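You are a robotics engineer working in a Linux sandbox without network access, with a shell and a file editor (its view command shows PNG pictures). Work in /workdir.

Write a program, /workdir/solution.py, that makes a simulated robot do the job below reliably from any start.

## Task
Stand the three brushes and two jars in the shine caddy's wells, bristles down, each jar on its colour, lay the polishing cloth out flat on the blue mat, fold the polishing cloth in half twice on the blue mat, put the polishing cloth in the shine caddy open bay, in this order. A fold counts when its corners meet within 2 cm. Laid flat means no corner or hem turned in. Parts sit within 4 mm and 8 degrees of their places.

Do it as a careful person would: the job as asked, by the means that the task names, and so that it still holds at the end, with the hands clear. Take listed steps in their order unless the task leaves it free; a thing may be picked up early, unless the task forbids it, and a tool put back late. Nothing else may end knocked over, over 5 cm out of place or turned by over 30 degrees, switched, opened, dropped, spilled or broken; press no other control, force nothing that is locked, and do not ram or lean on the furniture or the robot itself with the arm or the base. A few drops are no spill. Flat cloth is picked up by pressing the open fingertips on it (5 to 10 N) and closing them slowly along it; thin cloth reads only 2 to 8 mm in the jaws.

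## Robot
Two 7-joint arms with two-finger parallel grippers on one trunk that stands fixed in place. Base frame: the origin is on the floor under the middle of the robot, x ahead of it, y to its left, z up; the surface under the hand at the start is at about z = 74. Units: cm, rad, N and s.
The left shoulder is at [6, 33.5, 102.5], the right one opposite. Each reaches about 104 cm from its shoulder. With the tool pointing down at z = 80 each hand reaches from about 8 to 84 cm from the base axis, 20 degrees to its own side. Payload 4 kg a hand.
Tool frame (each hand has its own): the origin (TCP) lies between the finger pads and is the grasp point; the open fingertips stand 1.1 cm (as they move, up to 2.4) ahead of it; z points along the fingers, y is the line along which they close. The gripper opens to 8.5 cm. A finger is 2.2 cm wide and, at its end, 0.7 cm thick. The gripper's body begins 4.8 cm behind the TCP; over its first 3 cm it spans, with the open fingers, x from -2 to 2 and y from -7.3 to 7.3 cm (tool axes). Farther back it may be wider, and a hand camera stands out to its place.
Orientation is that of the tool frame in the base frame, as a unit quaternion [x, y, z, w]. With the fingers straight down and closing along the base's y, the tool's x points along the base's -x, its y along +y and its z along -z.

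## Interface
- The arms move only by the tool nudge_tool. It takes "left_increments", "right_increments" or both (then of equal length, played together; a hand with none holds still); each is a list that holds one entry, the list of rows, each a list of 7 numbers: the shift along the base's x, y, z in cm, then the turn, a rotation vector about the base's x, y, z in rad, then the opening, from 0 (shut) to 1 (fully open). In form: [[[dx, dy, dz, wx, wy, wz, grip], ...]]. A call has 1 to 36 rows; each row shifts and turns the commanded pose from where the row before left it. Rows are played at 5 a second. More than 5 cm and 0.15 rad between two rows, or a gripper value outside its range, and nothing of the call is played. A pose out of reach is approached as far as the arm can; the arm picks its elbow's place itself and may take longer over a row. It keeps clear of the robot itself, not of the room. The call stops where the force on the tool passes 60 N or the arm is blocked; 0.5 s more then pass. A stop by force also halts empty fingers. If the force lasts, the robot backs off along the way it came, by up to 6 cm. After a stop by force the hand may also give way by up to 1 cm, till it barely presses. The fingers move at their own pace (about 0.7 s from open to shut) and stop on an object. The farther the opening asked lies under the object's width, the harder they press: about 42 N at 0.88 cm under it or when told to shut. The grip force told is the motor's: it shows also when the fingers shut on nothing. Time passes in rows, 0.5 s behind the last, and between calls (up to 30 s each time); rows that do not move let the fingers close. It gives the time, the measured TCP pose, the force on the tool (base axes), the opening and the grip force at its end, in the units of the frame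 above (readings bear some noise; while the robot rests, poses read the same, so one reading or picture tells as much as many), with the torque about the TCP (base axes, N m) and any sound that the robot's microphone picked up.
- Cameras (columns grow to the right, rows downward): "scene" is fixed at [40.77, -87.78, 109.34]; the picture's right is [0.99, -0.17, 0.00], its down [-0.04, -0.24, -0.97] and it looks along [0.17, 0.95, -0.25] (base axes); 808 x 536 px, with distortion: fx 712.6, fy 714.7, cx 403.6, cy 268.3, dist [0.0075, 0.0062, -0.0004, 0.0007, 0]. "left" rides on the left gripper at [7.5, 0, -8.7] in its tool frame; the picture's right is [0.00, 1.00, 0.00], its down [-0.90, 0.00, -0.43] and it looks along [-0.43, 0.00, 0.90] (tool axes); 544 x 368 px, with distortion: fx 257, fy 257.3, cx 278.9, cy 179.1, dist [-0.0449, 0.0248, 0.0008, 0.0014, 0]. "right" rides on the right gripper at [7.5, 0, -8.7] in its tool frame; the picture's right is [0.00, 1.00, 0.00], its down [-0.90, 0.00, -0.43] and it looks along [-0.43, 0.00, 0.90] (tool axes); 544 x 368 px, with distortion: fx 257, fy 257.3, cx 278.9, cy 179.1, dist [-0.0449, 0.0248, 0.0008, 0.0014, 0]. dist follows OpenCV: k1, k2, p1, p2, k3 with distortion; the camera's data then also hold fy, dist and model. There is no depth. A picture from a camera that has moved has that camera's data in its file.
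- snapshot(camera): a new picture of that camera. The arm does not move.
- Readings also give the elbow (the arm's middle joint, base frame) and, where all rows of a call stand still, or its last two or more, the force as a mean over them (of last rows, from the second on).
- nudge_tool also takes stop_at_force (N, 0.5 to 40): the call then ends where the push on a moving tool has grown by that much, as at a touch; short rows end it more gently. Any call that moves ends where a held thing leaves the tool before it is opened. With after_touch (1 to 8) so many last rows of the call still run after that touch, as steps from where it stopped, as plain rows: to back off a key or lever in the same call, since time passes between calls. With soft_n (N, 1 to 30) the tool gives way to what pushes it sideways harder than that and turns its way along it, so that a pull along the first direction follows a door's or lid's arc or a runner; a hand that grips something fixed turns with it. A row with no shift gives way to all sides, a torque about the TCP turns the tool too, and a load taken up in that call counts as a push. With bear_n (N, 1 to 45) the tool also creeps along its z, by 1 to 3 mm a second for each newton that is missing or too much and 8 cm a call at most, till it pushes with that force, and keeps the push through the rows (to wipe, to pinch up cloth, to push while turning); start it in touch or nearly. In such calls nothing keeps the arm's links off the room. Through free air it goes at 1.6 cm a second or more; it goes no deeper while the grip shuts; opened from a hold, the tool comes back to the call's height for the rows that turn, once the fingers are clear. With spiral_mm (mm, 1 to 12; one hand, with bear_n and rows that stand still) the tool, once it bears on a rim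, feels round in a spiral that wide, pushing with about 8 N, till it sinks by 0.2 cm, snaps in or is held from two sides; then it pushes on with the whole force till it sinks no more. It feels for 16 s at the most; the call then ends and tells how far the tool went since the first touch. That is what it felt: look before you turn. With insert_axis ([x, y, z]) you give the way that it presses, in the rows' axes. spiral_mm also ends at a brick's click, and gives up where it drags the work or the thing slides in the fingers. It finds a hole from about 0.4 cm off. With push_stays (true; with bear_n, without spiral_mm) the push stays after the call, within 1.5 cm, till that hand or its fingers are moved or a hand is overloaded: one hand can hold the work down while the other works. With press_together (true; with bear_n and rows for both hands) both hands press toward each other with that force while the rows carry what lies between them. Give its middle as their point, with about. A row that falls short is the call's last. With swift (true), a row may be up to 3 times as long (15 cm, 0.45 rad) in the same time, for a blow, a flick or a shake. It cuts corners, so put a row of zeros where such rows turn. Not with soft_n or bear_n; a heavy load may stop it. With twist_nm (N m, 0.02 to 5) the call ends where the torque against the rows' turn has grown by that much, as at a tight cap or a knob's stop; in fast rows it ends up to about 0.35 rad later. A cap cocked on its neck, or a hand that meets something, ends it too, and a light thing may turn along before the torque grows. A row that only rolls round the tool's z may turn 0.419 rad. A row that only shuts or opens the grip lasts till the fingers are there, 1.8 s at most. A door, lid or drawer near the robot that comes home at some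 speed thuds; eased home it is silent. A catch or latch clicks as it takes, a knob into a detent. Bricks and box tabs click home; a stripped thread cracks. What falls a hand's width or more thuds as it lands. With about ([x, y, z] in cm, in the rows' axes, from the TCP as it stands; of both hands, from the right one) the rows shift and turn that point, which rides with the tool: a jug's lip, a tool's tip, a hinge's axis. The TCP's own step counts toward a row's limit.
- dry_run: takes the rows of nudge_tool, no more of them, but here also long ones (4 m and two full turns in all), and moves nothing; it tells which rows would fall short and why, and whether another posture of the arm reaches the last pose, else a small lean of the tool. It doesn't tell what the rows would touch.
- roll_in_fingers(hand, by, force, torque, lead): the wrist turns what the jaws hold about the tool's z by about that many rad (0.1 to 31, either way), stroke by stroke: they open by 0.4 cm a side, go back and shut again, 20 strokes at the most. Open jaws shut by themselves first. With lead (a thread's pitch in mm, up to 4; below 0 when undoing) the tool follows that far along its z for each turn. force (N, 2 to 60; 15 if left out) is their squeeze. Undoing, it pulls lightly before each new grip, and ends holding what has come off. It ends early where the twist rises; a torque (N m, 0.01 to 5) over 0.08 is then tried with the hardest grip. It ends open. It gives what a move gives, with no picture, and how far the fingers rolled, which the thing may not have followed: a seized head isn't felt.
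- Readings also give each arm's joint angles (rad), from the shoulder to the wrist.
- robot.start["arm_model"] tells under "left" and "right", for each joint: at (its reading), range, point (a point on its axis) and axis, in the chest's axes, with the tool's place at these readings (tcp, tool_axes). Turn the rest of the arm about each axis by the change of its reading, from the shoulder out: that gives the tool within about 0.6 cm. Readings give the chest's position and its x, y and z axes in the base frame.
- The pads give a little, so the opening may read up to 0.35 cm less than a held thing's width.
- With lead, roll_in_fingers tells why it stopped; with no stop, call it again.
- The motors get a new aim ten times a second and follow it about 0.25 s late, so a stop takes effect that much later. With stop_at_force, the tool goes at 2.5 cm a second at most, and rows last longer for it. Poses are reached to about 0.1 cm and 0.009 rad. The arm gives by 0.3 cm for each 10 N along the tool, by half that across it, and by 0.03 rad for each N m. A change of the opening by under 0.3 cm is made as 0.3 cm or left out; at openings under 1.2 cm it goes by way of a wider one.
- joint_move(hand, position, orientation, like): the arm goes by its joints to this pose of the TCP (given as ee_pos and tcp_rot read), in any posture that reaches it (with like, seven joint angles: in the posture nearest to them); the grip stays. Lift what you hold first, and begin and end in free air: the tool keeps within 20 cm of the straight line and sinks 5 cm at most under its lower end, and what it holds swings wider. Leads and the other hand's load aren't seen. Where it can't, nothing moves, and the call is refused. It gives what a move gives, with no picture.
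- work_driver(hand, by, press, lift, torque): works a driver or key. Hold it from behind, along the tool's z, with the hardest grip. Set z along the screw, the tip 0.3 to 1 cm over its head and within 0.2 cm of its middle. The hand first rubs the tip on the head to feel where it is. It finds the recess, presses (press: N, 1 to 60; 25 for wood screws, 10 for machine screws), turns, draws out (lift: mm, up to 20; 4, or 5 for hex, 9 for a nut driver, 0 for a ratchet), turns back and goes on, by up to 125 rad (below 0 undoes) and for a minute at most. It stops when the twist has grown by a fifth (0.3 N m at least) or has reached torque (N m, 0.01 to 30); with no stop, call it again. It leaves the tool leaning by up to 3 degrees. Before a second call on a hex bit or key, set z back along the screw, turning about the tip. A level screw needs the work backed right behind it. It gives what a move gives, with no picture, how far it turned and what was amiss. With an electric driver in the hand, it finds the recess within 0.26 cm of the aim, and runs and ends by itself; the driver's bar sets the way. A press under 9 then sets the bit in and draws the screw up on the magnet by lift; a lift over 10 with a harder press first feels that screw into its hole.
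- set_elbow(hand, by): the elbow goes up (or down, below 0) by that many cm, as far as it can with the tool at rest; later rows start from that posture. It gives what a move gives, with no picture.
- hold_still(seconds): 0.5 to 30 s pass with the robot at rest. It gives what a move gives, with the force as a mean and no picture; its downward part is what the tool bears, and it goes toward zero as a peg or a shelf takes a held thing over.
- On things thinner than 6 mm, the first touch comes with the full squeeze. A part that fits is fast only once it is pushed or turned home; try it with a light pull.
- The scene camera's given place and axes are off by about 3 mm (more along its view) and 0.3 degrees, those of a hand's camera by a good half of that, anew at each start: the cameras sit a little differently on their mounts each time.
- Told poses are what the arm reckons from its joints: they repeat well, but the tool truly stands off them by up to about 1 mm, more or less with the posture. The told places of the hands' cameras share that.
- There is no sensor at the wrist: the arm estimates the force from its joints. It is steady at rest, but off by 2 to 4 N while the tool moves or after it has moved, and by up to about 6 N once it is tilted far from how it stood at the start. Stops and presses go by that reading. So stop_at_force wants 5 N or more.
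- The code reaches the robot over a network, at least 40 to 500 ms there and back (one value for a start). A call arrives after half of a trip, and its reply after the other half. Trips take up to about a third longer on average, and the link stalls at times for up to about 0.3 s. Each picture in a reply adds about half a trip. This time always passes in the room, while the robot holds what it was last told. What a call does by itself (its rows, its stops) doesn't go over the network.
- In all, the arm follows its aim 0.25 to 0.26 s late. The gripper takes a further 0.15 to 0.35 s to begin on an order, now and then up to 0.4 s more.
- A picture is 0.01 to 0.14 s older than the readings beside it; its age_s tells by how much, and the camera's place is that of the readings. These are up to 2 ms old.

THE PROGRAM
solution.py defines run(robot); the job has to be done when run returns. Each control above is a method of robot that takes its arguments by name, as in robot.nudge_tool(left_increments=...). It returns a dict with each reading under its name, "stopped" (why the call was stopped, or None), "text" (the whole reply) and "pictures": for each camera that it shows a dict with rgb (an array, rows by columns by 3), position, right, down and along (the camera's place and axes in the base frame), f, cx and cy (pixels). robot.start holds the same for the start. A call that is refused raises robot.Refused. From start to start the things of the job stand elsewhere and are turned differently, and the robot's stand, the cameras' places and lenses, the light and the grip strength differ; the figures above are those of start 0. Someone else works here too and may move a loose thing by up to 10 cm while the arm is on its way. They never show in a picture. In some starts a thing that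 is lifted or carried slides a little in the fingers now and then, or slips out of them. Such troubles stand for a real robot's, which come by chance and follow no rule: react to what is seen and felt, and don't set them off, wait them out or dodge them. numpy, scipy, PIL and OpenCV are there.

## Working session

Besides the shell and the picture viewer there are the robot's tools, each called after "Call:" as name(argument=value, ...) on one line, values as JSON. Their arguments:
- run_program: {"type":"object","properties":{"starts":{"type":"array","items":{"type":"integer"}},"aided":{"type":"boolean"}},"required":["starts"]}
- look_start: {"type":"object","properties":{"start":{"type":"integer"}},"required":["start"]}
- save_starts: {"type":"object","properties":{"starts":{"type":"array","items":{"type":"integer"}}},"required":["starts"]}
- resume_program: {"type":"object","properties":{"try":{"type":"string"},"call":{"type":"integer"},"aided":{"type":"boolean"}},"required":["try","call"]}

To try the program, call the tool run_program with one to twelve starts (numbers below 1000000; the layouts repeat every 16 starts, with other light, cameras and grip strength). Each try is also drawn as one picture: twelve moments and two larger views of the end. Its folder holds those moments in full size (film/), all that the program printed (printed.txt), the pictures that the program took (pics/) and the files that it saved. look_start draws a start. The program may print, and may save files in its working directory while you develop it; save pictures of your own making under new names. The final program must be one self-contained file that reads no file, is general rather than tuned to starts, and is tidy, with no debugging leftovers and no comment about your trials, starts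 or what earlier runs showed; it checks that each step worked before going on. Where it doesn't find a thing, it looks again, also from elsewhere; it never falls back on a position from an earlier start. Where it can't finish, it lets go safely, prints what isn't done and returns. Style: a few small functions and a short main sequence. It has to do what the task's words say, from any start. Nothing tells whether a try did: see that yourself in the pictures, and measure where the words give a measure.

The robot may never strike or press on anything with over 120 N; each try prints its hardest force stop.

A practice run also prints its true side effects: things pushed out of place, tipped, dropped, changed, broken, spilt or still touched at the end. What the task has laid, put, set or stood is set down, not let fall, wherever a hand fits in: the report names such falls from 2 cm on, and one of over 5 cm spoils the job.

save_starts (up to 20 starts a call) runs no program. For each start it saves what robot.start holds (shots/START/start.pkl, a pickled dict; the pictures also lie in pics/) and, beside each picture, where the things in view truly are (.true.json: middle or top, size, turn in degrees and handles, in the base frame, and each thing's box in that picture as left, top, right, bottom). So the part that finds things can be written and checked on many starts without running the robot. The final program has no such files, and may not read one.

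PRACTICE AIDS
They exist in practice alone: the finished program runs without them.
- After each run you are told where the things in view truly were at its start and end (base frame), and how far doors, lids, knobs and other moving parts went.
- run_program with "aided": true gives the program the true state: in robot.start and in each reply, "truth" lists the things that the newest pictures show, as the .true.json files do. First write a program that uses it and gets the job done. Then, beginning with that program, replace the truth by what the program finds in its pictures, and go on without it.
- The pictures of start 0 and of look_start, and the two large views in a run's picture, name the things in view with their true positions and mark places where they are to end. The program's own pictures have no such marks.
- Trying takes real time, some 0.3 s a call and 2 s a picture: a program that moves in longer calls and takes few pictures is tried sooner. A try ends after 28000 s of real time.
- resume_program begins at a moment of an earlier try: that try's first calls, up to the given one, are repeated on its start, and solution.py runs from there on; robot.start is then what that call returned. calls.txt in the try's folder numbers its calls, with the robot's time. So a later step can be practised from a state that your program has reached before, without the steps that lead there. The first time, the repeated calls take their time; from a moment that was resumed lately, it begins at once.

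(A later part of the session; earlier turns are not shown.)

```bash
cd /workdir && ls && cat mk.sh && wc -l src/*.py dev/dbg.py && cat src/motion.py src/vision.py
```

```text
crop.py
dev
lg.sh
mk.sh
mont.py
pics
pl.sh
r.sh
runs
shots
show.py
sl.sh
solution.py
src
start0
v
#!/bin/bash
cd /workdir; cat src/motion.py src/vision.py src/shapes.py src/parts.py src/cloth.py $(ls src/fold.py 2>/dev/null) dev/dbg.py "$@" > solution.py; python3 -c "import solution" ; rm -f log.txt; date
  335 src/cloth.py
  180 src/motion.py
  240 src/parts.py
  134 src/shapes.py
   74 src/vision.py
   47 dev/dbg.py
 1010 total
from collections import namedtuple

import cv2
import numpy as np
from scipy.optimize import least_squares
from scipy.spatial.transform import Rotation

HANDS = ("left", "right")
OTHER = {"left": "right", "right": "left"}
SIDE = {"left": 1, "right": -1}
TABLE = 74.0
MAT = TABLE + 0.1
OPEN = 8.5
WRIST_TO_TCP = 30.95
WRIST_REACH = 71.5
CAMERA_ON_TOP = Rotation.from_quat([1, 0, 0, 0])
UP = np.array([0.0, 0.0, 1.0])
CAMERA = np.array([7.5, 0.0, -8.7])


class Failed(Exception):
    """A step did not work out."""


# ---------------------------------------------------------------- geometry

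def unit(v):
    return np.asarray(v, float) / (np.linalg.norm(v) + 1e-9)


def heading(degrees):
    return np.array([np.cos(np.radians(degrees)), np.sin(np.radians(degrees))])


def bearing(v):
    return np.degrees(np.arctan2(v[1], v[0]))


def wrap(degrees, period=360):
    return (degrees + period / 2) % period - period / 2


def at(xy, z):
    return np.array([xy[0], xy[1], z], float)


def aim(yaw=0, lean=0, roll=0):
    """Tool pointing down, camera on the far side, leaning forward along the yaw (degrees)."""
    return Rotation.from_euler("ZXY", [yaw, roll, -lean], degrees=True) * CAMERA_ON_TOP


def angles(turn):
    yaw, roll, pitch = (turn * CAMERA_ON_TOP.inv()).as_euler("ZXY", degrees=True)
    return np.array([yaw, -pitch, roll])


def shoulder(hand):
    return np.array([6.0, 33.5 * SIDE[hand], 102.5])


def reaches(hand, point, turn):
    wrist = point - WRIST_TO_TCP * turn.apply(UP)
    return np.linalg.norm(wrist - shoulder(hand)) < WRIST_REACH


def least_lean(hand, points, yaw, least=0):
    """The smallest lean with which the hand reaches all the points, or None."""
    for lean in range(least, 56):
        if all(reaches(hand, p, aim(yaw, lean)) for p in points):
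            return lean
    return None


def tip_ahead(gap):
    """How far the fingertips stand ahead of the TCP at this opening."""
    return 2.4 - 1.3 * (gap / OPEN) ** 2


# ---------------------------------------------------------------- arms

class Arms:
    """Moves both hands along straight legs and keeps track of their commanded poses."""

    def __init__(self, robot):
        self.robot = robot
        self.reading = robot.start
        self.place, self.turn, self.gap = {}, {}, {}
        self.camera_shift = {hand: 0.0 for hand in HANDS}
        for hand in HANDS:
            self.sync(hand)
            self.gap[hand] = OPEN

    def sync(self, hand):
        self.place[hand] = self.tcp(hand)
        self.turn[hand] = Rotation.from_quat(self.reading[hand + "_tcp_rot"])

    def tcp(self, hand):
        return np.array(self.reading[hand + "_ee_pos"], float)

    def width(self, hand):
        return self.reading[hand + "_finger_gap"]

    def force(self, hand):
        return np.array(self.reading[hand + "_ft_force"], float)

    def look(self, camera):
        picture = dict(self.robot.snapshot(camera=camera)["pictures"][camera])
        picture["position"] = np.array(picture["position"]) + self.camera_shift.get(camera, 0) * np.array(picture["right"])
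        return picture

    def play(self, rows, **options):
        """Plays rows for one or both hands; True if all of them were played in full."""
        for first in range(0, len(next(iter(rows.values()))), 36):
            part = {hand: np.array(own[first:first + 36], float) for hand, own in rows.items()}
            self.reading = self.robot.nudge_tool(
                **{hand + "_increments": [own.tolist()] for hand, own in part.items()}, **options)
            cut = bool(self.reading["stopped"]) or "out of reach" in self.reading["text"]
            for hand, own in part.items():
                self.place[hand] = self.place[hand] + own[:, :3].sum(0)
                for row in own:
                    self.turn[hand] = Rotation.from_rotvec(row[3:6]) * self.turn[hand]
                self.gap[hand] = own[-1, 6] * OPEN
                if cut or np.linalg.norm(self.place[hand] - self.tcp(hand)) > 0.8:
                    self.sync(hand)
            if cut:
                return False
        return True

    def move(self, *legs, step=4.0, ease=False, rest=0, **options):
        """Each leg maps hands to (place, turn, gap), where None or a missing item means no change."""
        hands = [hand for hand in HANDS if any(hand in leg for leg in legs)]
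        now = {hand: (self.place[hand], self.turn[hand], self.gap[hand]) for hand in hands}
        rows = {hand: [] for hand in hands}
        for leg in legs:
            goal = {hand: [old if new is None else new for old, new in
                           zip(now[hand], [*leg.get(hand, ()), None, None, None])] for hand in hands}
            count = max(self.rows_needed(now[hand], goal[hand], step) for hand in hands)
            share = np.linspace(0, 1, int(np.ceil(count * (1.6 if ease else 1))) + 1)
            if ease:
                share = (1 - np.cos(np.pi * share)) / 2
            for hand in hands:
                rows[hand] += self.rows_between(now[hand], goal[hand], share)
            now = goal
        for hand in hands:
            rows[hand] += [[0] * 6 + [now[hand][2] / OPEN]] * rest
        return self.play(rows, **options)

    @staticmethod
    def rows_needed(start, goal, step):
        yaw, lean, roll = np.abs(angles(goal[1]) - angles(start[1]))
        return max(1, np.linalg.norm(np.subtract(goal[0], start[0])) / step, (np.hypot(yaw, lean) + roll) / 8.2)

    @staticmethod
    def rows_between(start, goal, share):
        shifts = np.outer(np.diff(share), np.subtract(goal[0], start[0]))
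        turns = [aim(*((1 - s) * angles(start[1]) + s * angles(goal[1]))) for s in share]
        return [[*shift, *(after * before.inv()).as_rotvec(), goal[2] / OPEN]
                for shift, before, after in zip(shifts, turns, turns[1:])]

    def raise_elbows(self, hands=HANDS):
        for hand in hands:
            self.reading = self.robot.set_elbow(hand=hand, by=30)

    def fell_short(self):
        return not self.reading["stopped"] or "blocked" in self.reading["text"]

    def untwist(self, hand, place, turn):
        """Brings an arm whose wrist has flipped over back to its usual posture, at a pose in free air."""
        joints = self.reading[hand + "_joint angles"]
        if abs(joints[4]) > 1.6 or abs(joints[6]) > 2.4:
            print("## untwist", hand, joints)
            self.reading = self.robot.joint_move(hand=hand, position=list(place), orientation=turn.as_quat().tolist(),
                                                 like=[0, 0.5, 0, 1.7, 0, 0.6, 0])
            self.sync(hand)

    def turn_cameras_up(self):
        """Half a turn of each wrist, the way its joint allows, so that leaning lifts the camera."""
        self.play({hand: [[0, 0, 0, 0, 0, np.sign(self.reading[hand + "_joint angles"][6]) * SIDE[hand] * np.pi / 8, 1]] * 8
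                   for hand in HANDS})


# ---------------------------------------------------------------- pictures

def project(picture, points):
    """Pixel coordinates of points given in the base frame."""
    ray = np.asarray(points, float) - picture["position"]
    depth = np.maximum(ray @ picture["along"], 1e-3)
    x = np.clip(ray @ picture["right"] / depth, -2, 2)
    y = np.clip(ray @ picture["down"] / depth, -2, 2)
    k1, k2, p1, p2, k3 = picture["dist"]
    r2 = x * x + y * y
    gain = 1 + r2 * (k1 + r2 * (k2 + r2 * k3))
    u = x * gain + 2 * p1 * x * y + p2 * (r2 + 2 * x * x)
    v = y * gain + 2 * p2 * x * y + p1 * (r2 + 2 * y * y)
    return np.stack([picture["f"] * u + picture["cx"], picture["fy"] * v + picture["cy"]], -1)


def rays(picture, pixels):
    """Unit directions in the base frame of the lines of sight through the pixels."""
    lens = np.array([[picture["f"], 0, picture["cx"]], [0, picture["fy"], picture["cy"]], [0, 0, 1]])
    flat = cv2.undistortPoints(np.asarray(pixels, float).reshape(-1, 1, 2), lens, np.asarray(picture["dist"], float))
    sight = flat[:, 0] @ np.array([picture["right"], picture["down"]]) + picture["along"]
    return sight / np.linalg.norm(sight, axis=1, keepdims=True)


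def sample(picture, points):
    """Colours that the picture shows at a 2-D array of points; black outside it."""
    pixels = project(picture, points).astype(np.float32)
    return cv2.remap(picture["rgb"], pixels[..., 0], pixels[..., 1], cv2.INTER_LINEAR)


class Plan:
    """A picture redrawn as a map of the level plane at height z."""

    def __init__(self, picture, z, low, high, cell=0.1):
        self.low, self.cell = np.array(low, float), cell
        x, y = np.meshgrid(np.arange(low[0], high[0], cell), np.arange(low[1], high[1], cell))
        self.xy = np.dstack([x, y])
        self.rgb = sample(picture, np.dstack([x, y, np.full_like(x, z)]))

    def lookup(self, layer, spots):
        """The values of a layer of this map at spots given in cm."""
        cells = np.clip(np.round((spots - self.low) / self.cell).astype(int), 0, np.array(layer.shape[1::-1]) - 1)
        return layer[cells[..., 1], cells[..., 0]]

    def outlines(self, mask, least_area):
        """Outlines of the mask's patches in cm, the largest first."""
        mask = cv2.morphologyEx(mask.astype(np.uint8), cv2.MORPH_OPEN, np.ones((3, 3), np.uint8))
        found = cv2.findContours(mask, cv2.RETR_EXTERNAL, cv2.CHAIN_APPROX_NONE)[0]
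        found = [c[:, 0] * self.cell + self.low for c in found]
        return sorted((c for c in found if area(c) > least_area), key=area, reverse=True)


def area(outline):
    return cv2.contourArea(outline.astype(np.float32))


def disc(radius):
    return cv2.getStructuringElement(cv2.MORPH_ELLIPSE, (2 * radius + 1, 2 * radius + 1))


def channels(rgb):
    return cv2.split(cv2.GaussianBlur(rgb, (0, 0), 1.0).astype(np.float32) + 4)


def green(rgb):
    r, g, b = channels(rgb)
    return (g > 1.17 * r) & (g > 1.04 * b) & (g > 25)


def blue(rgb):
    r, g, b = channels(rgb)
    return (b > 1.45 * r) & (b > 1.2 * g) & (b > 40)
```

```bash
cd /workdir && cat src/cloth.py && cat dev/dbg.py && cat dev/u1.py
```

```text
# ---------------------------------------------------------------- seeing the cloth

CLOTH_LONG, CLOTH_SHORT = 33.0, 25.7
FAR, NEAR = np.array([1.0, 0.0]), np.array([-1.0, 0.0])
RING = np.array([heading(a) for a in range(0, 360, 4)])


class Mat:
    """The blue mat: the middle of its free part and the y of its left edge."""

    def __init__(self, middle, left):
        self.middle, self.left = np.array(middle, float), left

    def above(self, ahead, aside, height):
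        return at(self.middle + [ahead, aside], MAT + height)


class Cloth:
    """The cloth as one picture from above shows it."""

    def __init__(self, picture, mat, z=MAT + 0.15):
        self.plan = Plan(picture, z, mat.middle - [24, 42], (mat.middle[0] + 26, mat.left + 2))
        self.mask = green(self.plan.rgb)
        found = self.plan.outlines(self.mask, 8)
        if not found:
            raise Failed("the cloth is not in sight")
        self.outline, self.rims = found[0], np.vstack(found)

    def around(self, tips, radius):
        """Which points of a ring around each tip lie on the cloth."""
        return self.plan.lookup(self.mask, np.asarray(tips)[..., None, :] + radius * RING)

    def inward(self, tip):
        return unit(RING[self.around(tip, 3.0)].sum(0))

    def tip_along(self, way, near=None):
        """The farthest point along a direction, of the whole outline or of its part near a spot."""
        part = self.outline if near is None else self.rims[np.linalg.norm(self.rims - near, axis=1) < 4]
        if not len(part):
            raise Failed("the cloth's corner is not where it was")
        return part[np.argmax(part @ way)]

    def corner(self, ahead, aside):
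        return self.tip_along(np.array([ahead, aside], float))

    def hem_length(self, ends, line):
        """The distance between two tips if a straight hem joins them, about along that line; otherwise 0."""
        way = ends["left"] - ends["right"]
        spots = np.linspace(ends["right"], ends["left"], 12)
        bow = np.linalg.norm(spots[:, None] - self.outline, axis=2).min(1).max()
        return np.linalg.norm(way) if bow < 2.5 and abs(wrap(bearing(way) - line)) < 30 else 0


def park(hand, mat):
    """Beside the mat, looking across it."""
    return [50, mat.middle[1] + 30 * SIDE[hand], 102], aim(-30 * SIDE[hand], 30), OPEN


def survey(arms, hand, spot, height=36):
    """A picture from above the spot with the fingers out of the way."""
    yaw = np.clip(bearing(spot - shoulder(hand)[:2]), -20, 20)
    reach(arms, {hand: (at(spot - 0.36 * height * heading(yaw), MAT + height), aim(yaw, 30), OPEN)})
    return arms.look(hand)


def find_mat(arms):
    for spot in ([70, 8], [66, 16], [66, -2]):
        plan = Plan(survey(arms, "left", np.array(spot, float)), MAT, (42, -35), (100, 50), 0.2)
        for outline in plan.outlines(blue(plan.rgb), 300):
            size = np.ptp(outline, axis=0)
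            print("mat", outline.min(0), outline.max(0))
            if 33 < size[0] < 41 and 26 < size[1] < 41:
                side = outline[np.abs(outline[:, 1] - outline[:, 1].max()) < 3]
                right = max(outline[np.abs(outline[:, 0] - x) < 1][:, 1].min() for x in side[:, 0].min() + np.array([3, 8]))
                return Mat([(side[:, 0].min() + side[:, 0].max()) / 2, (side[:, 1].max() + right) / 2], side[:, 1].max())
    raise Failed("the blue mat was not found")


def look_at_cloth(arms, mat):
    for hand in HANDS:
        arms.untwist(hand, *park(hand, mat)[:2])
    reach(arms, {"right": park("right", mat)})
    return Cloth(survey(arms, "left", mat.middle), mat)


# ---------------------------------------------------------------- handling the cloth

def reach(arms, *legs, **options):
    """A move that is finished with raised elbows if the arms fall short, and that must not lose the cloth."""
    if not arms.move(*legs, **options) and arms.fell_short():
        arms.raise_elbows()
        if not arms.move(legs[-1], **options) and arms.fell_short():
            raise Failed("the hands cannot get there")
    if any(arms.gap[hand] == 0 and not holds_cloth(arms, hand) for hand in HANDS):
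        raise Failed("the cloth slipped out of the fingers")


def holds_cloth(arms, hand):
    return arms.gap[hand] == 0 and arms.width(hand) > 0.05


def fingertips(arms, hand):
    return arms.tcp(hand) + tip_ahead(0) * arms.turn[hand].apply(UP)


def tips_at(point, turn):
    """The pose that puts the shut fingertips at the point."""
    return point - tip_ahead(0) * turn.apply(UP), turn


def tcp_over(spot, turn, gap):
    """TCP at which the lowest part of the fingertips meets the mat at the spot."""
    across, along = turn.apply([1, 0, 0]), turn.apply(UP)
    place = at(spot, MAT) - tip_ahead(gap) * along + 1.1 * np.clip(across[2] / 0.4, -1, 1) * across
    place[2] = MAT - tip_ahead(gap) * along[2] + 1.1 * abs(across[2])
    return place


def touch(arms, hand, spot, turn, gap, height=1.2):
    """Lowers the open fingertips on to the spot from this height."""
    place = tcp_over(spot, turn, gap)
    reach(arms, {hand: (place + height * UP, turn, gap)})
    reach(arms, {hand: (place - 0.8 * UP,)}, step=0.3, stop_at_force=5)
    print("   touch", round(arms.tcp(hand)[2] - place[2], 2))


def pinch(arms, hand, spot, turn, gap=3.2, press=0.2, height=1.2):
    """Presses the open fingertips on the cloth and closes them along it; True if they hold cloth."""
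    touch(arms, hand, spot, turn, gap, height)
    arms.move({hand: (arms.place[hand] - press * UP,)}, {hand: (None, None, 0)}, rest=1)
    arms.move({hand: (arms.place[hand] + (0.5 + press) * UP,)})
    if not holds_cloth(arms, hand):
        arms.move({hand: (arms.place[hand] + UP, None, gap)}, rest=1)
    return holds_cloth(arms, hand)


def let_go(arms, hands, gap=4.5):
    """Opens the fingers and draws them back, up and outwards."""
    arms.move({hand: (None, None, gap) for hand in hands}, rest=1)
    back = {hand: arms.place[hand] - 4 * arms.turn[hand].apply(UP) + UP for hand in hands}
    reach(arms, {hand: (back[hand],) for hand in hands}, {hand: (back[hand] + [-3, 5 * SIDE[hand], 10],) for hand in hands})


def pinch_turn(hand, spot, inward):
    """A turn of the tool that reaches the spot and closes about across the inward direction."""
    options = []
    for yaw in SIDE[hand] * np.arange(-90, 30, 5):
        lean = least_lean(hand, [at(spot, MAT + 11)], yaw, 18)
        if lean is not None:
            options.append((lean + 0.7 * abs(wrap(yaw - bearing(inward), 180)) + 0.1 * SIDE[hand] * yaw, yaw, lean))
    if not options:
        raise Failed("the cloth lies out of reach")
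    return aim(*min(options)[1:])


def take(arms, hand, mat, tip, inward, turn, grips):
    """Looks at a tip of the cloth from close by and tries the grips, each an offset from it and an opening."""
    for offset, gap in grips:
        reach(arms, {hand: (tcp_over(tip + offset, turn, gap) + 3 * UP - 7 * turn.apply(UP), turn, gap)})
        tip = Cloth(arms.look(hand), mat).tip_along(-inward, tip)
        print("   tip", tip.round(1), inward.round(2), angles(turn).round())
        if pinch(arms, hand, tip + offset, turn, gap, 0.15, 3.5):
            return
    raise Failed("the cloth could not be pinched")


def take_tips(arms, mat, cloth, tips):
    """Pinches a tip of the cloth with each hand, from its two sides."""
    for hand in HANDS:
        inward = cloth.inward(tips[hand])
        take(arms, hand, mat, tips[hand], inward, pinch_turn(hand, tips[hand], inward),
             [(1.2 * inward, 3.0), (1.7 * inward, 3.6), (2.2 * inward, 4.2)])
        if hand == "left" and np.linalg.norm(tips["left"] - tips["right"]) < 20:
            aside = fingertips(arms, hand) + at(3 * unit(tips["left"] - tips["right"]), 3)
            reach(arms, {hand: tips_at(aside, aim(-60, 50))})


def take_hem(arms, mat, ends):
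    """Pinches across a hem at both of its ends, so that the cloth leaves the fingers flat."""
    for hand in HANDS:
        along = unit(ends[OTHER[hand]] - ends[hand])
        across = SIDE[hand] * np.array([-along[1], along[0]])
        turn, inset = (aim(bearing(along), 25), 0.9) if along[0] > -0.7 else (aim(bearing(-along), 38), 2.0)
        grips = [(inset * along + DEPTH * across, 3.0), ((inset + 0.3) * along + across, 3.4), ((inset + 0.7) * along + 2 * across, 4.0)]
        take(arms, hand, mat, ends[hand], unit(along + across), turn, grips)


def pair(centre, span, left, right, line=90):
    """Both hands with the given turns, their fingertips this far apart along a line through the centre."""
    half = at(span / 2 * heading(line), 0)
    return {"left": tips_at(centre + half, left), "right": tips_at(centre - half, right)}


def facing(centre, span, tilt):
    """The hands side by side with their pads in one plane, which is tilted away from the robot."""
    return pair(centre, span, aim(-90, 25, tilt), aim(90, 25, -tilt))


def in_line(centre, span, tilt):
    """The left hand beyond the right one, which is tilted to the left to make room for it."""
    return pair(centre, span, aim(0, 38, -10), aim(0, 25, tilt), 0)


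def held_span(arms):
    return np.linalg.norm(fingertips(arms, "left") - fingertips(arms, "right"))


def stretch(arms, pose, full):
    """Lifts the cloth to a pose, given as a function of the span, and draws it out; the span that is just slack."""
    span = np.clip(held_span(arms), 12, full)
    reach(arms, {hand: (arms.place[hand] + 6 * UP,) for hand in HANDS}, pose(span), step=3)
    if span < full - 0.3:
        reach(arms, pose(full), step=0.4, stop_at_force=5)
    return held_span(arms) - (1.0 if arms.reading["stopped"] else 0)


def set_down(arms, mat):
    """Lays whatever the hands still hold on the mat and opens them."""
    holders = [hand for hand in HANDS if holds_cloth(arms, hand)][:1]
    others = [hand for hand in HANDS if hand not in holders]
    arms.move({hand: (None, None, 4.5) for hand in others}, rest=1)
    arms.move({hand: (at(arms.place[hand][:2] + [-3, 6 * SIDE[hand]], max(arms.place[hand][2], MAT + 20)),) for hand in others})
    for hand in holders:
        if arms.place[hand][2] > MAT + 9:
            arms.move({hand: (mat.above(-10, 0, 40), aim(-30 * SIDE[hand], 35))}, {hand: (mat.above(10, 0, 15),)}, {hand: (mat.above(10, 0, 4),)}, step=2)
        arms.move({hand: (None, None, 4.5)}, rest=1)
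        arms.move({hand: (at(arms.place[hand], MAT + 20),)})


# ---------------------------------------------------------------- laying the cloth out

def lay_sideways(arms, mat, span):
    """Lets the cloth hang from the long edge held and draws it over the mat from left to right."""
    ahead, left = span / 2 - 14.5, mat.left - mat.middle[1]
    reach(arms, in_line(mat.above(ahead, left - 3, 29), span, 40), step=3)
    reach(arms, in_line(mat.above(ahead, left, 27), span, 40), ease=True, rest=3)
    mark(arms, f"hanging {span:.1f}")
    reach(arms, in_line(mat.above(ahead, left, 23.5), span, 40), in_line(mat.above(ahead, left - 4, 22), span, 35),
          in_line(mat.above(ahead, -7.5, 3.5), span, 10), in_line(mat.above(ahead, -10.5, 1.2), span, 0), step=1.5)
    let_go(arms, HANDS, 2.6)


def lay_away(arms, mat, span):
    """Lets the cloth hang from the short edge held and draws it over the mat, away from the robot."""
    reach(arms, facing(mat.above(-19.5, 0, 35), span, 0), ease=True, rest=3, step=3)
    mark(arms, f"hanging {span:.1f}")
    reach(arms, facing(mat.above(-19.5, 0, 31), span, 0), facing(mat.above(-15.5, 0, 29.5), span, 0),
          facing(mat.above(11.5, 0, 4), span, 28), facing(mat.above(15, 0, 1.3), span, 28), step=1.5)
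    let_go(arms, HANDS, 3)


def lay_towards(arms, mat, span):
    """Lets the cloth hang from the short edge held and draws it over the mat, towards the robot."""
    reach(arms, facing(mat.above(18.5, 0, 35), span, 52), ease=True, rest=3, step=3)
    mark(arms, f"hanging {span:.1f}")
    reach(arms, facing(mat.above(18.5, 0, 31), span, 51), facing(mat.above(14.5, 0, 29.5), span, 46),
          facing(mat.above(0, 0, 15.5), span, 28), facing(mat.above(-12, 0, 3.5), span, 10),
          facing(mat.above(-15.6, 0, 1.0), span, TILT), step=1.5)
    let_go(arms, HANDS, 3)


def open_up(arms, mat, cloth, tips):
    """Lifts the cloth by two tips and lays it out in the way that suits the length of cloth between them."""
    take_tips(arms, mat, cloth, tips)
    span = stretch(arms, lambda span: pair(mat.above(-5, 0, 35), span, aim(-50, 35), aim(50, 35)), 33)
    mark(arms, f"edge {span:.1f}")
    if 22.5 < span < 31:
        reach(arms, pair(mat.above(-2, 6, 32), span, aim(-25, 38), aim(25, 30, 20), 45), step=3)
        lay_sideways(arms, mat, span)
    else:
        lay_away(arms, mat, min(span, 26))


def lay_by_near_hem(arms, mat, ends, lay):
    take_hem(arms, mat, ends)
    mark(arms, f"took near {held_span(arms):.1f} w {arms.width('left')} {arms.width('right')}")
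    lay(arms, mat, stretch(arms, lambda span: facing(mat.above(-5, 0, 36), span, 20), CLOTH_SHORT - 4.7))


def lay_by_left_hem(arms, mat, ends):
    take_hem(arms, mat, ends)
    mark(arms, f"took left {held_span(arms):.1f} w {arms.width('left')} {arms.width('right')}")
    lay_sideways(arms, mat, stretch(arms, lambda span: in_line(mat.above(0, 9, 28), span, 35), CLOTH_LONG - 4.2))


def lies_flat(cloth):
    box = cv2.minAreaRect(cloth.outline.astype(np.float32))
    short, long = sorted(box[1])
    missing = [np.linalg.norm(cloth.outline - corner, axis=1).min() for corner in cv2.boxPoints(box)]
    print("## flat?", np.round(box[0], 1), round(short, 1), round(long, 1), round(box[2]), np.round(missing, 1), round(area(cloth.outline)))
    return (long > CLOTH_LONG - 1.2 and short > CLOTH_SHORT - 1.2 and max(missing) < 1.5
            and area(cloth.outline) > 0.93 * CLOTH_LONG * CLOTH_SHORT)


def spread(arms, mat):
    """Opens the cloth and lays it flat with its long sides pointing away from the robot."""
    global DEPTH, TILT
    last, forced = None, []
    for turn in range(6):
        DEPTH, TILT = (0.3, 0.8)[np.random.randint(2)], (10, -8)[np.random.randint(2)]
        try:
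            cloth = look_at_cloth(arms, mat)
            mark(arms, "look")
            flat = lies_flat(cloth)
            if turn == 5:
                return cloth
            near = {"left": cloth.corner(-1, 1), "right": cloth.corner(-1, -1)}
            side = {"left": cloth.corner(1, 1), "right": cloth.corner(-1, 1)}
            short, long = cloth.hem_length(near, 90), cloth.hem_length(side, 0)
            if flat:
                step = [x for x in ("away", "side", "towards") if x not in forced][0]
                forced.append(step)
            elif 23.2 < short < 27.5 and last != "towards":
                step = "towards"
            elif 24.4 < short < 27.5 and cloth.hem_length({"left": side["left"], "right": cloth.corner(1, -1)}, 90) > 24.4:
                step = "away"
            elif long > 29.5 and last != "side":
                step = "side"
            else:
                step = "left tips" if last == "tips" else "tips"
            last = step
            print(f"## STEP {step} {short:.1f} {long:.1f} {flat} d{DEPTH} t{TILT}")
            arms.raise_elbows()
            if step in ("towards", "away"):
                lay_by_near_hem(arms, mat, near, lay_towards if step == "towards" else lay_away)
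            elif step == "side":
                lay_by_left_hem(arms, mat, side)
            else:
                open_up(arms, mat, cloth, near if step == "tips" else side)
        except Failed as trouble:
            print("## trouble", trouble)
            set_down(arms, mat)
    raise Failed("the cloth could not be laid flat")

# ---- debugging
import time, pickle
_log = open('log.txt', 'w')
def print(*a):
    _log.write(' '.join(map(str, a)) + '\n'); _log.flush()
np.set_printoptions(precision=2, suppress=True, legacy='1.25')
class Spy:
    def __init__(s, robot):
        s.r = robot; s.n = 0; s.Refused = robot.Refused; s.start = robot.start; s.truth = robot.start.get('truth', []); s.t0 = time.time()
        if 'left_ee_pos' not in s.start: s.start = robot.hold_still(seconds=0.5)
    def __getattr__(s, name):
        def call(**kw):
            L = getattr(s.r, name)(**kw); s.n += 1
            s.truth = L.get('truth', [])
            if name == 'snapshot':
                print(f"[{s.n}] snap {kw['camera']}")
            elif 'time_s' in L:
                hs = [h for h in ('left', 'right') if h + '_increments' in kw]
                print(f"[{s.n}] t={L['time_s']}/{time.time()-s.t0:.0f}{' STOP' if L['stopped'] else ''}", *[f"{h[0]} p={L[h+'_ee_pos']} a={angles(Rotation.from_quat(L[h+'_tcp_rot'])).round().astype(int).tolist()} f={L[h+'_ft_force']} gap={L[h+'_finger_gap']} e={np.round(L[h+'_elbow']).astype(int).tolist()} q={np.round(L[h+'_joint angles'],1).tolist()}" for h in hs])
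                extra = [l[:120] for l in L['text'].split('\n') if not l.startswith(('time_s', 'left_', 'right_', 'chest', 'left joints', 'right joints')) and 'as much as was asked' not in l and 'stops so far' not in l]
                if extra: print('   !!', extra)
            return L
        return call
def truth(arms, name):
    return [t for t in arms.robot.truth if t['name'] == name]
def mark(arms, text, snap=True):
    if snap and 'truth' in arms.robot.r.start: arms.look('scene')
    t = truth(arms, 'polishing cloth')
    if not t: return print('##', text)
    c = np.array(t[0]['own_corners'])
    tips = {h: arms.tcp(h) + 1.6 * arms.turn[h].apply(UP) for h in HANDS if arms.gap[h] == 0}
    near = {h[0]: (int(np.argmin(np.linalg.norm(c - p, axis=1))), round(float(np.min(np.linalg.norm(c - p, axis=1))), 1)) for h, p in tips.items()}
    print('##', text, near, c.tolist(), 'open', t[0]['lies_open'], 'top', t[0]['top_z'], 'edges', np.linalg.norm(c - np.roll(c, -1, 0), axis=1).round(1))
def resume(robot):
    arms = Arms(Spy(robot))
    for h in HANDS: arms.gap[h] = 0 if arms.width(h) < 1 else min(OPEN, arms.width(h))
    return arms
def meet(arms):
    c = np.array(truth(arms, 'polishing cloth')[0]['own_corners'])
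    print('## meet', [(f'{i}{j}', round(float(np.linalg.norm(c[i] - c[j])), 1)) for i in range(4) for j in range(i) if np.linalg.norm(c[i] - c[j]) < 8], str(c.tolist()).replace('[[', '(').replace(']]', ')'))
def true_pose(arms, pose, caddy=0):
    names = ('shine caddy',) if caddy else ('black cream jar', 'brown cream jar', 'dauber brush', 'shine brush')
    ts = [t for t in arms.robot.truth if t['name'] in names]
    if not ts: return ''
    t = min(ts, key=lambda t: np.linalg.norm(pose[:2] - t['centre'][:2]))
    return f"err {pose[:3] - [*t['centre'][:2], t['foot_top_z'][0]]} yaw {wrap(pose[3] - t['yaw'], 90):.1f} tilt {t['tilt']}"
def run(robot):
    arms = Arms(Spy(robot))
    arms.turn_cameras_up()
    arms.move({'right': ([50, -38, 102], aim(30, 30))})
    try:
        mat = find_mat(arms)
        print('## mat', mat.middle, mat.left)
        spread(arms, mat)
    except Failed as trouble:
        print('## FAILED', trouble)
```

```bash
cd /workdir && cat dev/e19.py && echo ------------ && cat dev/e22.py && echo ---------- && cat dev/feat.py dev/data.py dev/lk.py sl.sh
```

```text
def fold1(arms, mat):
    arms.raise_elbows()
    cloth = look_at_cloth(arms, mat)
    gap = 3.2
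    spots = {}
    for h in HANDS:
        a, b = cloth.corner(1, SIDE[h]), cloth.corner(-1, SIDE[h])
        spots[h] = (a + b) / 2 - [1.0, 1.5 * SIDE[h]]
    T = lambda tilt: {h: aim(-90 * SIDE[h], 25, tilt * SIDE[h]) for h in HANDS}
    arms.move({h: (tcp_over(spots[h], T(0)[h], gap) + 8 * UP, T(0)[h], gap) for h in HANDS})
    arms.raise_elbows()
    for h in HANDS:
        print('## pinch', spots[h], pinch(arms, h, spots[h], T(0)[h], gap, 0.25), arms.width(h))
    mark(arms, 'took')
    span = np.linalg.norm(fingertips(arms, 'left') - fingertips(arms, 'right'))
    A = lambda x, z, tilt: tips_at({h: at([x, 12 + SIDE[h] * span / 2], MAT + z) for h in HANDS}, T(tilt))
    carry(arms, A(66, 18, 0), step=2)
    carry(arms, A(52.5, 18, -10), ease=True, rest=5, step=1.5)
    mark(arms, 'hang'); meet(arms)
    carry(arms, A(53.5, 15.3, -10), A(61.5, 8, -15), A(68, 3.2, -5), A(70.3, 1.8, -2), step=1.5)
    mark(arms, 'laid'); meet(arms)
    arms.move({hand: (None, None, 2.5) for hand in HANDS}, rest=1)
    arms.move({hand: (arms.place[hand] + [0, 0, 4],) for hand in HANDS}, {hand: (arms.place[hand] + [-4, 8 * SIDE[hand], 16], aim(-60 * SIDE[hand], 25)) for hand in HANDS})
    return look_box(arms, mat)
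def fold2(arms, mat, cloth):
    gap = 3.2
    mids = {e: (cloth.corner(e, 1) + cloth.corner(e, -1)) / 2 for e in (1, -1)}
    T = lambda tilt: {'right': aim(0, 25, tilt), 'left': aim(0, 47, tilt)}
    arms.move({'left': (tcp_over(mids[-1], T(0)['left'], gap) + [-3, 0, 7], T(0)['left'], gap)})
    arms.raise_elbows(['left'])
    near = Cloth(arms.look('left'), mat)
    o = near.rims[np.abs(np.abs(near.rims[:, 1] - mids[-1][1]) - 1.5) < 0.5]
    o = o[np.abs(o[:, 0] - mids[-1][0]) < 2]
    print('## mids', mids, 'hem', np.percentile(o[:, 0], [0, 50, 100]))
    spot = np.array([np.median(o[:, 0]) + 0.3, mids[-1][1]])
    print('## near', pinch(arms, 'left', spot, T(0)['left'], gap, 0.25), arms.width('left'))
    mark(arms, 'took near')
    spot = mids[1] - [1.6, 0]
    arms.move({'right': (tcp_over(spot, T(0)['right'], gap) + [0, -12, 10], T(0)['right'], gap)}, {'right': (tcp_over(spot, T(0)['right'], gap) + [0, 0, 5],)})
    print('## far', pinch(arms, 'right', spot, T(0)['right'], gap, 0.25), arms.width('right'))
    mark(arms, 'took')
    held = {h: fingertips(arms, h) for h in HANDS}
    A = lambda y, z, tilt: tips_at({h: at([held[h][0], y], z + held[h][2] - 0.6) for h in HANDS}, T(tilt))
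    carry(arms, A(12, 14, 15), step=2)
    carry(arms, A(15, 14, 18), ease=True, rest=5, step=1.5)
    mark(arms, 'hang'); meet(arms)
    carry(arms, A(14, 11.5, 20), A(7.5, 5.5, 22), A(2.5, 2.3, 22), A(0, 1.3, 22), step=1.5)
    mark(arms, 'laid'); meet(arms)
    arms.move({hand: (None, None, 2) for hand in HANDS}, rest=1)
    arms.move({hand: (arms.place[hand] + [0, -1, 3],) for hand in HANDS}, {hand: (arms.place[hand] + [0, 0, 14],) for hand in HANDS})
    return look_box(arms, mat)
def run(robot):
    arms = resume(robot)
    mat = Mat([70.8, 13], 31)
    fold2(arms, mat, fold1(arms, mat))
------------
def hem_view(arms, mat, spot):
    turn = aim(0, 47)
    arms.move({'left': (tcp_over(spot, turn, 6) + [-4, 0, 4], turn, 7)})
    pic = arms.look('left')
    near = Cloth(pic, mat)
    o = near.rims[np.abs(near.rims[:, 1] - spot[1]) < 2]
    o = o[np.abs(o[:, 0] - spot[0]) < 3]
    x = np.median(o[:, 0])
    plan = Plan(pic, MAT + 0.2, (x - 0.5, spot[1] - 1.5), (x + 3, spot[1] + 1.5))
    print('## hem', x, plan.rgb[..., 1].mean(0).round().astype(int).tolist())
    return x
def slide(arms, spot, by, ease):
    turn = aim(0, 47)
    place = tcp_over(spot, turn, 3.2)
    arms.move({'left': (place + 1.3 * UP, turn, 3.2)})
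    arms.move({'left': (place - 0.8 * UP,)}, step=0.3, stop_at_force=5)
    p = arms.place['left'] + ease * UP
    print('## touch', arms.tcp('left')[2] - place[2], arms.force('left'))
    arms.move({'left': (p,)}, {'left': (p + [by, 0, 0],)}, step=0.4, rest=1)
    print('## slid', arms.tcp('left') - place, arms.force('left'))
    arms.move({'left': (arms.place['left'] + 2 * UP,)})

T = lambda tilt: {'right': aim(0, 25, tilt), 'left': aim(0, 47, tilt)}
def apart2(arms):
    arms.move({hand: (None, None, 2) for hand in HANDS}, rest=1)
    arms.move({hand: (arms.place[hand] + [0, -1, 3],) for hand in HANDS}, {'left': (arms.place['left'] + [-4, 6, 8],), 'right': (arms.place['right'] + [0, -14, 12],)})
def take_line(arms, near, far, gap):
    print('## near', pinch(arms, 'left', near, T(0)['left'], gap, 0.2), arms.width('left'))
    mark(arms, 'took near')
    arms.move({'right': (tcp_over(far, T(0)['right'], gap) + [0, -12, 10], T(0)['right'], gap)}, {'right': (tcp_over(far, T(0)['right'], gap) + [0, 0, 5],)})
    print('## far', pinch(arms, 'right', far, T(0)['right'], gap, 0.25), arms.width('right'))
    mark(arms, 'took')
    held = {h: fingertips(arms, h) for h in HANDS}
    return lambda y, z, tilt: tips_at({h: at([held[h][0], y], z + held[h][2] - 0.6) for h in HANDS}, T(tilt))
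def fold2(arms, mat):
    cloth = look_box(arms, mat)
    mids = {e: (cloth.corner(e, 1) + cloth.corner(e, -1)) / 2 for e in (1, -1)}
    x = hem_view(arms, mat, mids[-1])
    slide(arms, np.array([x + 1.6, mids[-1][1]]), 2.0, 0.0)
    x = hem_view(arms, mat, mids[-1])
    mark(arms, 'slid')
    A = take_line(arms, np.array([x + 0.3, mids[-1][1]]), mids[1] - [1.6, 0], 3.2)
    carry(arms, A(12, 14, 15), step=2)
    carry(arms, A(17, 14, 18), ease=True, rest=5, step=1.5)
    mark(arms, 'hang'); meet(arms)
    carry(arms, A(16, 11.5, 20), A(9.5, 5.5, 22), A(4.5, 2.3, 22), A(2.5, 1.3, 22), step=1.5)
    mark(arms, 'laid'); meet(arms)
    apart2(arms)
def transfer(arms, mat):
    arms.raise_elbows()
    cloth = look_box(arms, mat)
    o = cloth.outline
    side = lambda x: o[np.abs(o[:, 0] - x) < 1][:, 1].min()
    tip, end = cloth.corner(-1, -1), cloth.corner(1, -1)
    y = side(tip[0] + 2) + 2.0
    x = hem_view(arms, mat, np.array([tip[0], y + 0.5]))
    A = take_line(arms, np.array([x + 0.3, y]), np.array([end[0] - 1.6, side(end[0] - 2.5) + 2.0]), 2.8)
    carry(arms, A(y + 5, 7, 0), A(y + 8, 15.5, 0), step=2)
    carry(arms, A(y + 12, 15.5, 0), ease=True, rest=4, step=1.5)
    mark(arms, 'hang'); meet(arms)
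    carry(arms, A(y + 11, 12, 0), A(y + 5, 6, 0), A(y + 1, 2.5, 0), A(y - 0.5, 1.6, 0), step=1.5)
    mark(arms, 'dragged'); meet(arms)
    carry(arms, A(y + 0.7, 1.0, 0), step=1.5)
    mark(arms, 'laid'); meet(arms)
    apart2(arms)
    look_box(arms, mat)
def run(robot):
    arms = resume(robot)
    mat = Mat([70.8, 13], 31)
    arms.raise_elbows()
    fold2(arms, mat)
    transfer(arms, mat)
----------
exec(open('/workdir/dev/data.py').read())
exec(''.join(open('src/'+n+'.py').read() for n in 'motion vision shapes parts cloth'.split()))
import pickle
rows=[]
for n,p,c,o,mat in sum((looks(r) for r in sys.argv[1:]),[]):
    cl=Cloth(p,Mat(*mat))
    shade=np.log(cv2.GaussianBlur(cl.plan.rgb[...,1].astype(np.float32)+10,(0,0),1.5))
    inner=cv2.erode(cl.mask.astype(np.uint8),disc(5))
    lines=np.hypot(*np.gradient(shade,cl.plan.cell))*inner
    mean=cv2.GaussianBlur(lines,(0,0),12)/(cv2.GaussianBlur(inner.astype(np.float32),(0,0),12)+1e-3)
    K={k:cl.corner(*v) for k,v in dict(NL=(-1,1),NR=(-1,-1),FL=(1,1),FR=(1,-1)).items()}
    F={}
    for k,t in K.items():
        d=np.linalg.norm(c[:,:2]-t,axis=1)
        F[k]=dict(d=d.min(),i=d.argmin(),shape=sum(abs(cl.around(t,r).mean()-0.26) for r in (1.5,3,4.5)),lines=cl.plan.lookup(mean,t+1.5*cl.inward(t)),base=np.median(lines[inner>0]))
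    for e,(a,b) in dict(near=('NL','NR'),left=('FL','NL'),right=('FR','NR')).items():
        sp=np.linspace(K[a],K[b],14); way=unit(K[a]-K[b]); ac=np.array([-way[1],way[0]]); ac*=np.sign(ac@(cl.outline.mean(0)-sp[7]))
        bow=np.linalg.norm(sp[:,None]-cl.outline,axis=2).min(1)
        rows.append(dict(n=n,o=o,e=e,L=np.linalg.norm(K[a]-K[b]),bow=bow.max(),strip=cl.plan.lookup(mean,sp[1:-1]+1.5*ac).mean(),a=F[a],b=F[b],kind={0:'same',2:'diag'}.get((F[a]['i']-F[b]['i'])%4) or ('long' if F[a]['i']//2==F[b]['i']//2 else 'short')))
pickle.dump(rows,open('/tmp/rows.pkl','wb'))
import sys,glob,os,re,ast,cv2,numpy as np
sys.path[:0]=['.','dev']
from load import *; from mont import *
def looks(pattern, mark='look'):
    """(name, picture, true corners, open, mat) for each survey picture."""
    out=[]
    for R in sorted(glob.glob('runs/'+pattern+'*')):
        files=sorted([x for x in glob.glob(R+'/pics/*.png') if '000_' not in x],key=lambda x:int(os.path.basename(x).split('_')[0]))
        lines=open(R+'/log.txt').read().split('\n'); snaps=[]; mat=None
        off=len(files)-sum('] snap ' in x for x in lines)
        for l in lines:
            m=re.match(r'\[(\d+)\] snap (\w+)',l)
            if m: snaps.append(m.group(2))
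            m=re.match(r'## mat \[\s*(\S+)\s+(\S+)\s*\] (\S+)',l)
            if m: mat=([float(m.group(1)),float(m.group(2))],float(m.group(3)))
            if l.startswith('## '+mark) and '[[' in l:
                k=len(snaps)-1
                while snaps[k]=='scene': k-=1
                f=files[k+off]
                out.append((R[5:8]+'s'+R.split('start')[-1]+' '+os.path.basename(f)[:3],load(f),np.array(ast.literal_eval(re.search(r'\[\[.*\]\]',l).group(0))),float(re.search(r'open (\S+)',l).group(1)),mat))
    return out
def plan_view(cloth,corners,size=370,span=None,marks=()):
    P=cloth.plan; c=(cloth.outline.min(0)+cloth.outline.max(0))/2; span=span or np.ptp(cloth.outline,axis=0).max()+4
    k=size/span
    px=lambda p:(int(size/2-(p[1]-c[1])*k),int(size/2-(p[0]-c[0])*k))
    u,v=np.meshgrid(np.arange(size),np.arange(size))
    X=(c[0]-(v-size/2)/k-P.low[0])/P.cell; Y=(c[1]-(u-size/2)/k-P.low[1])/P.cell
    im=cv2.remap(P.rgb[...,::-1].copy(),X.astype(np.float32),Y.astype(np.float32),cv2.INTER_CUBIC)
    for i,p in enumerate(corners):
        cv2.circle(im,px(p),3,(0,0,255),-1); cv2.putText(im,f'{p[2]-74.1:.1f}',(px(p)[0]+4,px(p)[1]+12),0,0.35,(0,0,255),1)
    for p,t in marks:
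        cv2.circle(im,px(p),6,(0,255,255),1); cv2.putText(im,t,(px(p)[0]-10,px(p)[1]-8),0,0.4,(255,255,255),1)
    return im
exec(open('/workdir/dev/data.py').read())
exec(''.join(open('src/'+n+'.py').read() for n in 'motion vision shapes parts cloth'.split()))
cols=int(sys.argv[2]) if len(sys.argv)>2 else 6; S=int(sys.argv[3]) if len(sys.argv)>3 else 240; skip=int(sys.argv[4]) if len(sys.argv)>4 else 0
ims=[];names=[]
for R in sorted(glob.glob('runs/'+sys.argv[1]+'*')):
    steps=[l.split()[2] for l in open(R+'/log.txt') if l.startswith('## STEP')]+['']*9
    L=list(zip(looks(R[5:]) if R[-1]!='1' else [x for x in looks(R[5:]) if x[0].split()[0].endswith('s'+R.split('start')[-1])],steps))[skip:skip+cols]
    for (n,p,c,o,mat),st in L:
        ims.append(plan_view(Cloth(p,Mat(*mat)),c,S)); names.append(n[3:]+f' {o} {st}')
    while len(ims)%cols: ims.append(np.zeros((S,S,3),np.uint8)); names.append('')
mont(ims,cols,'v/a.png',1.0,names)
#!/bin/bash
# short log of a batch
for r in /workdir/runs/$1*; do echo "== $(basename $r) $(grep -o 't=[0-9./]*' $r/log.txt | tail -1)"; grep -e '^##' -e '!!' $r/log.txt | grep -v "as far as the arm can: row 1'" | grep -E -- "${2:-.}" | sed -E "s/\[\[.*\]\]//; s/top [0-9.]+ //; s/^## //; s/edges.*//; s/\{\}//; s/'//g; s/ +/ /g; s/, approached as far as the arm can: row [0-9]+ \(row [0-9]+//; s/(!!.{60}).*/\1/; s/: \(/:/g; s/\)//g; s/open /o/; s/False //" | uniq | tr '\n' ';' | cut -c1-${3:-900}; echo; done
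```

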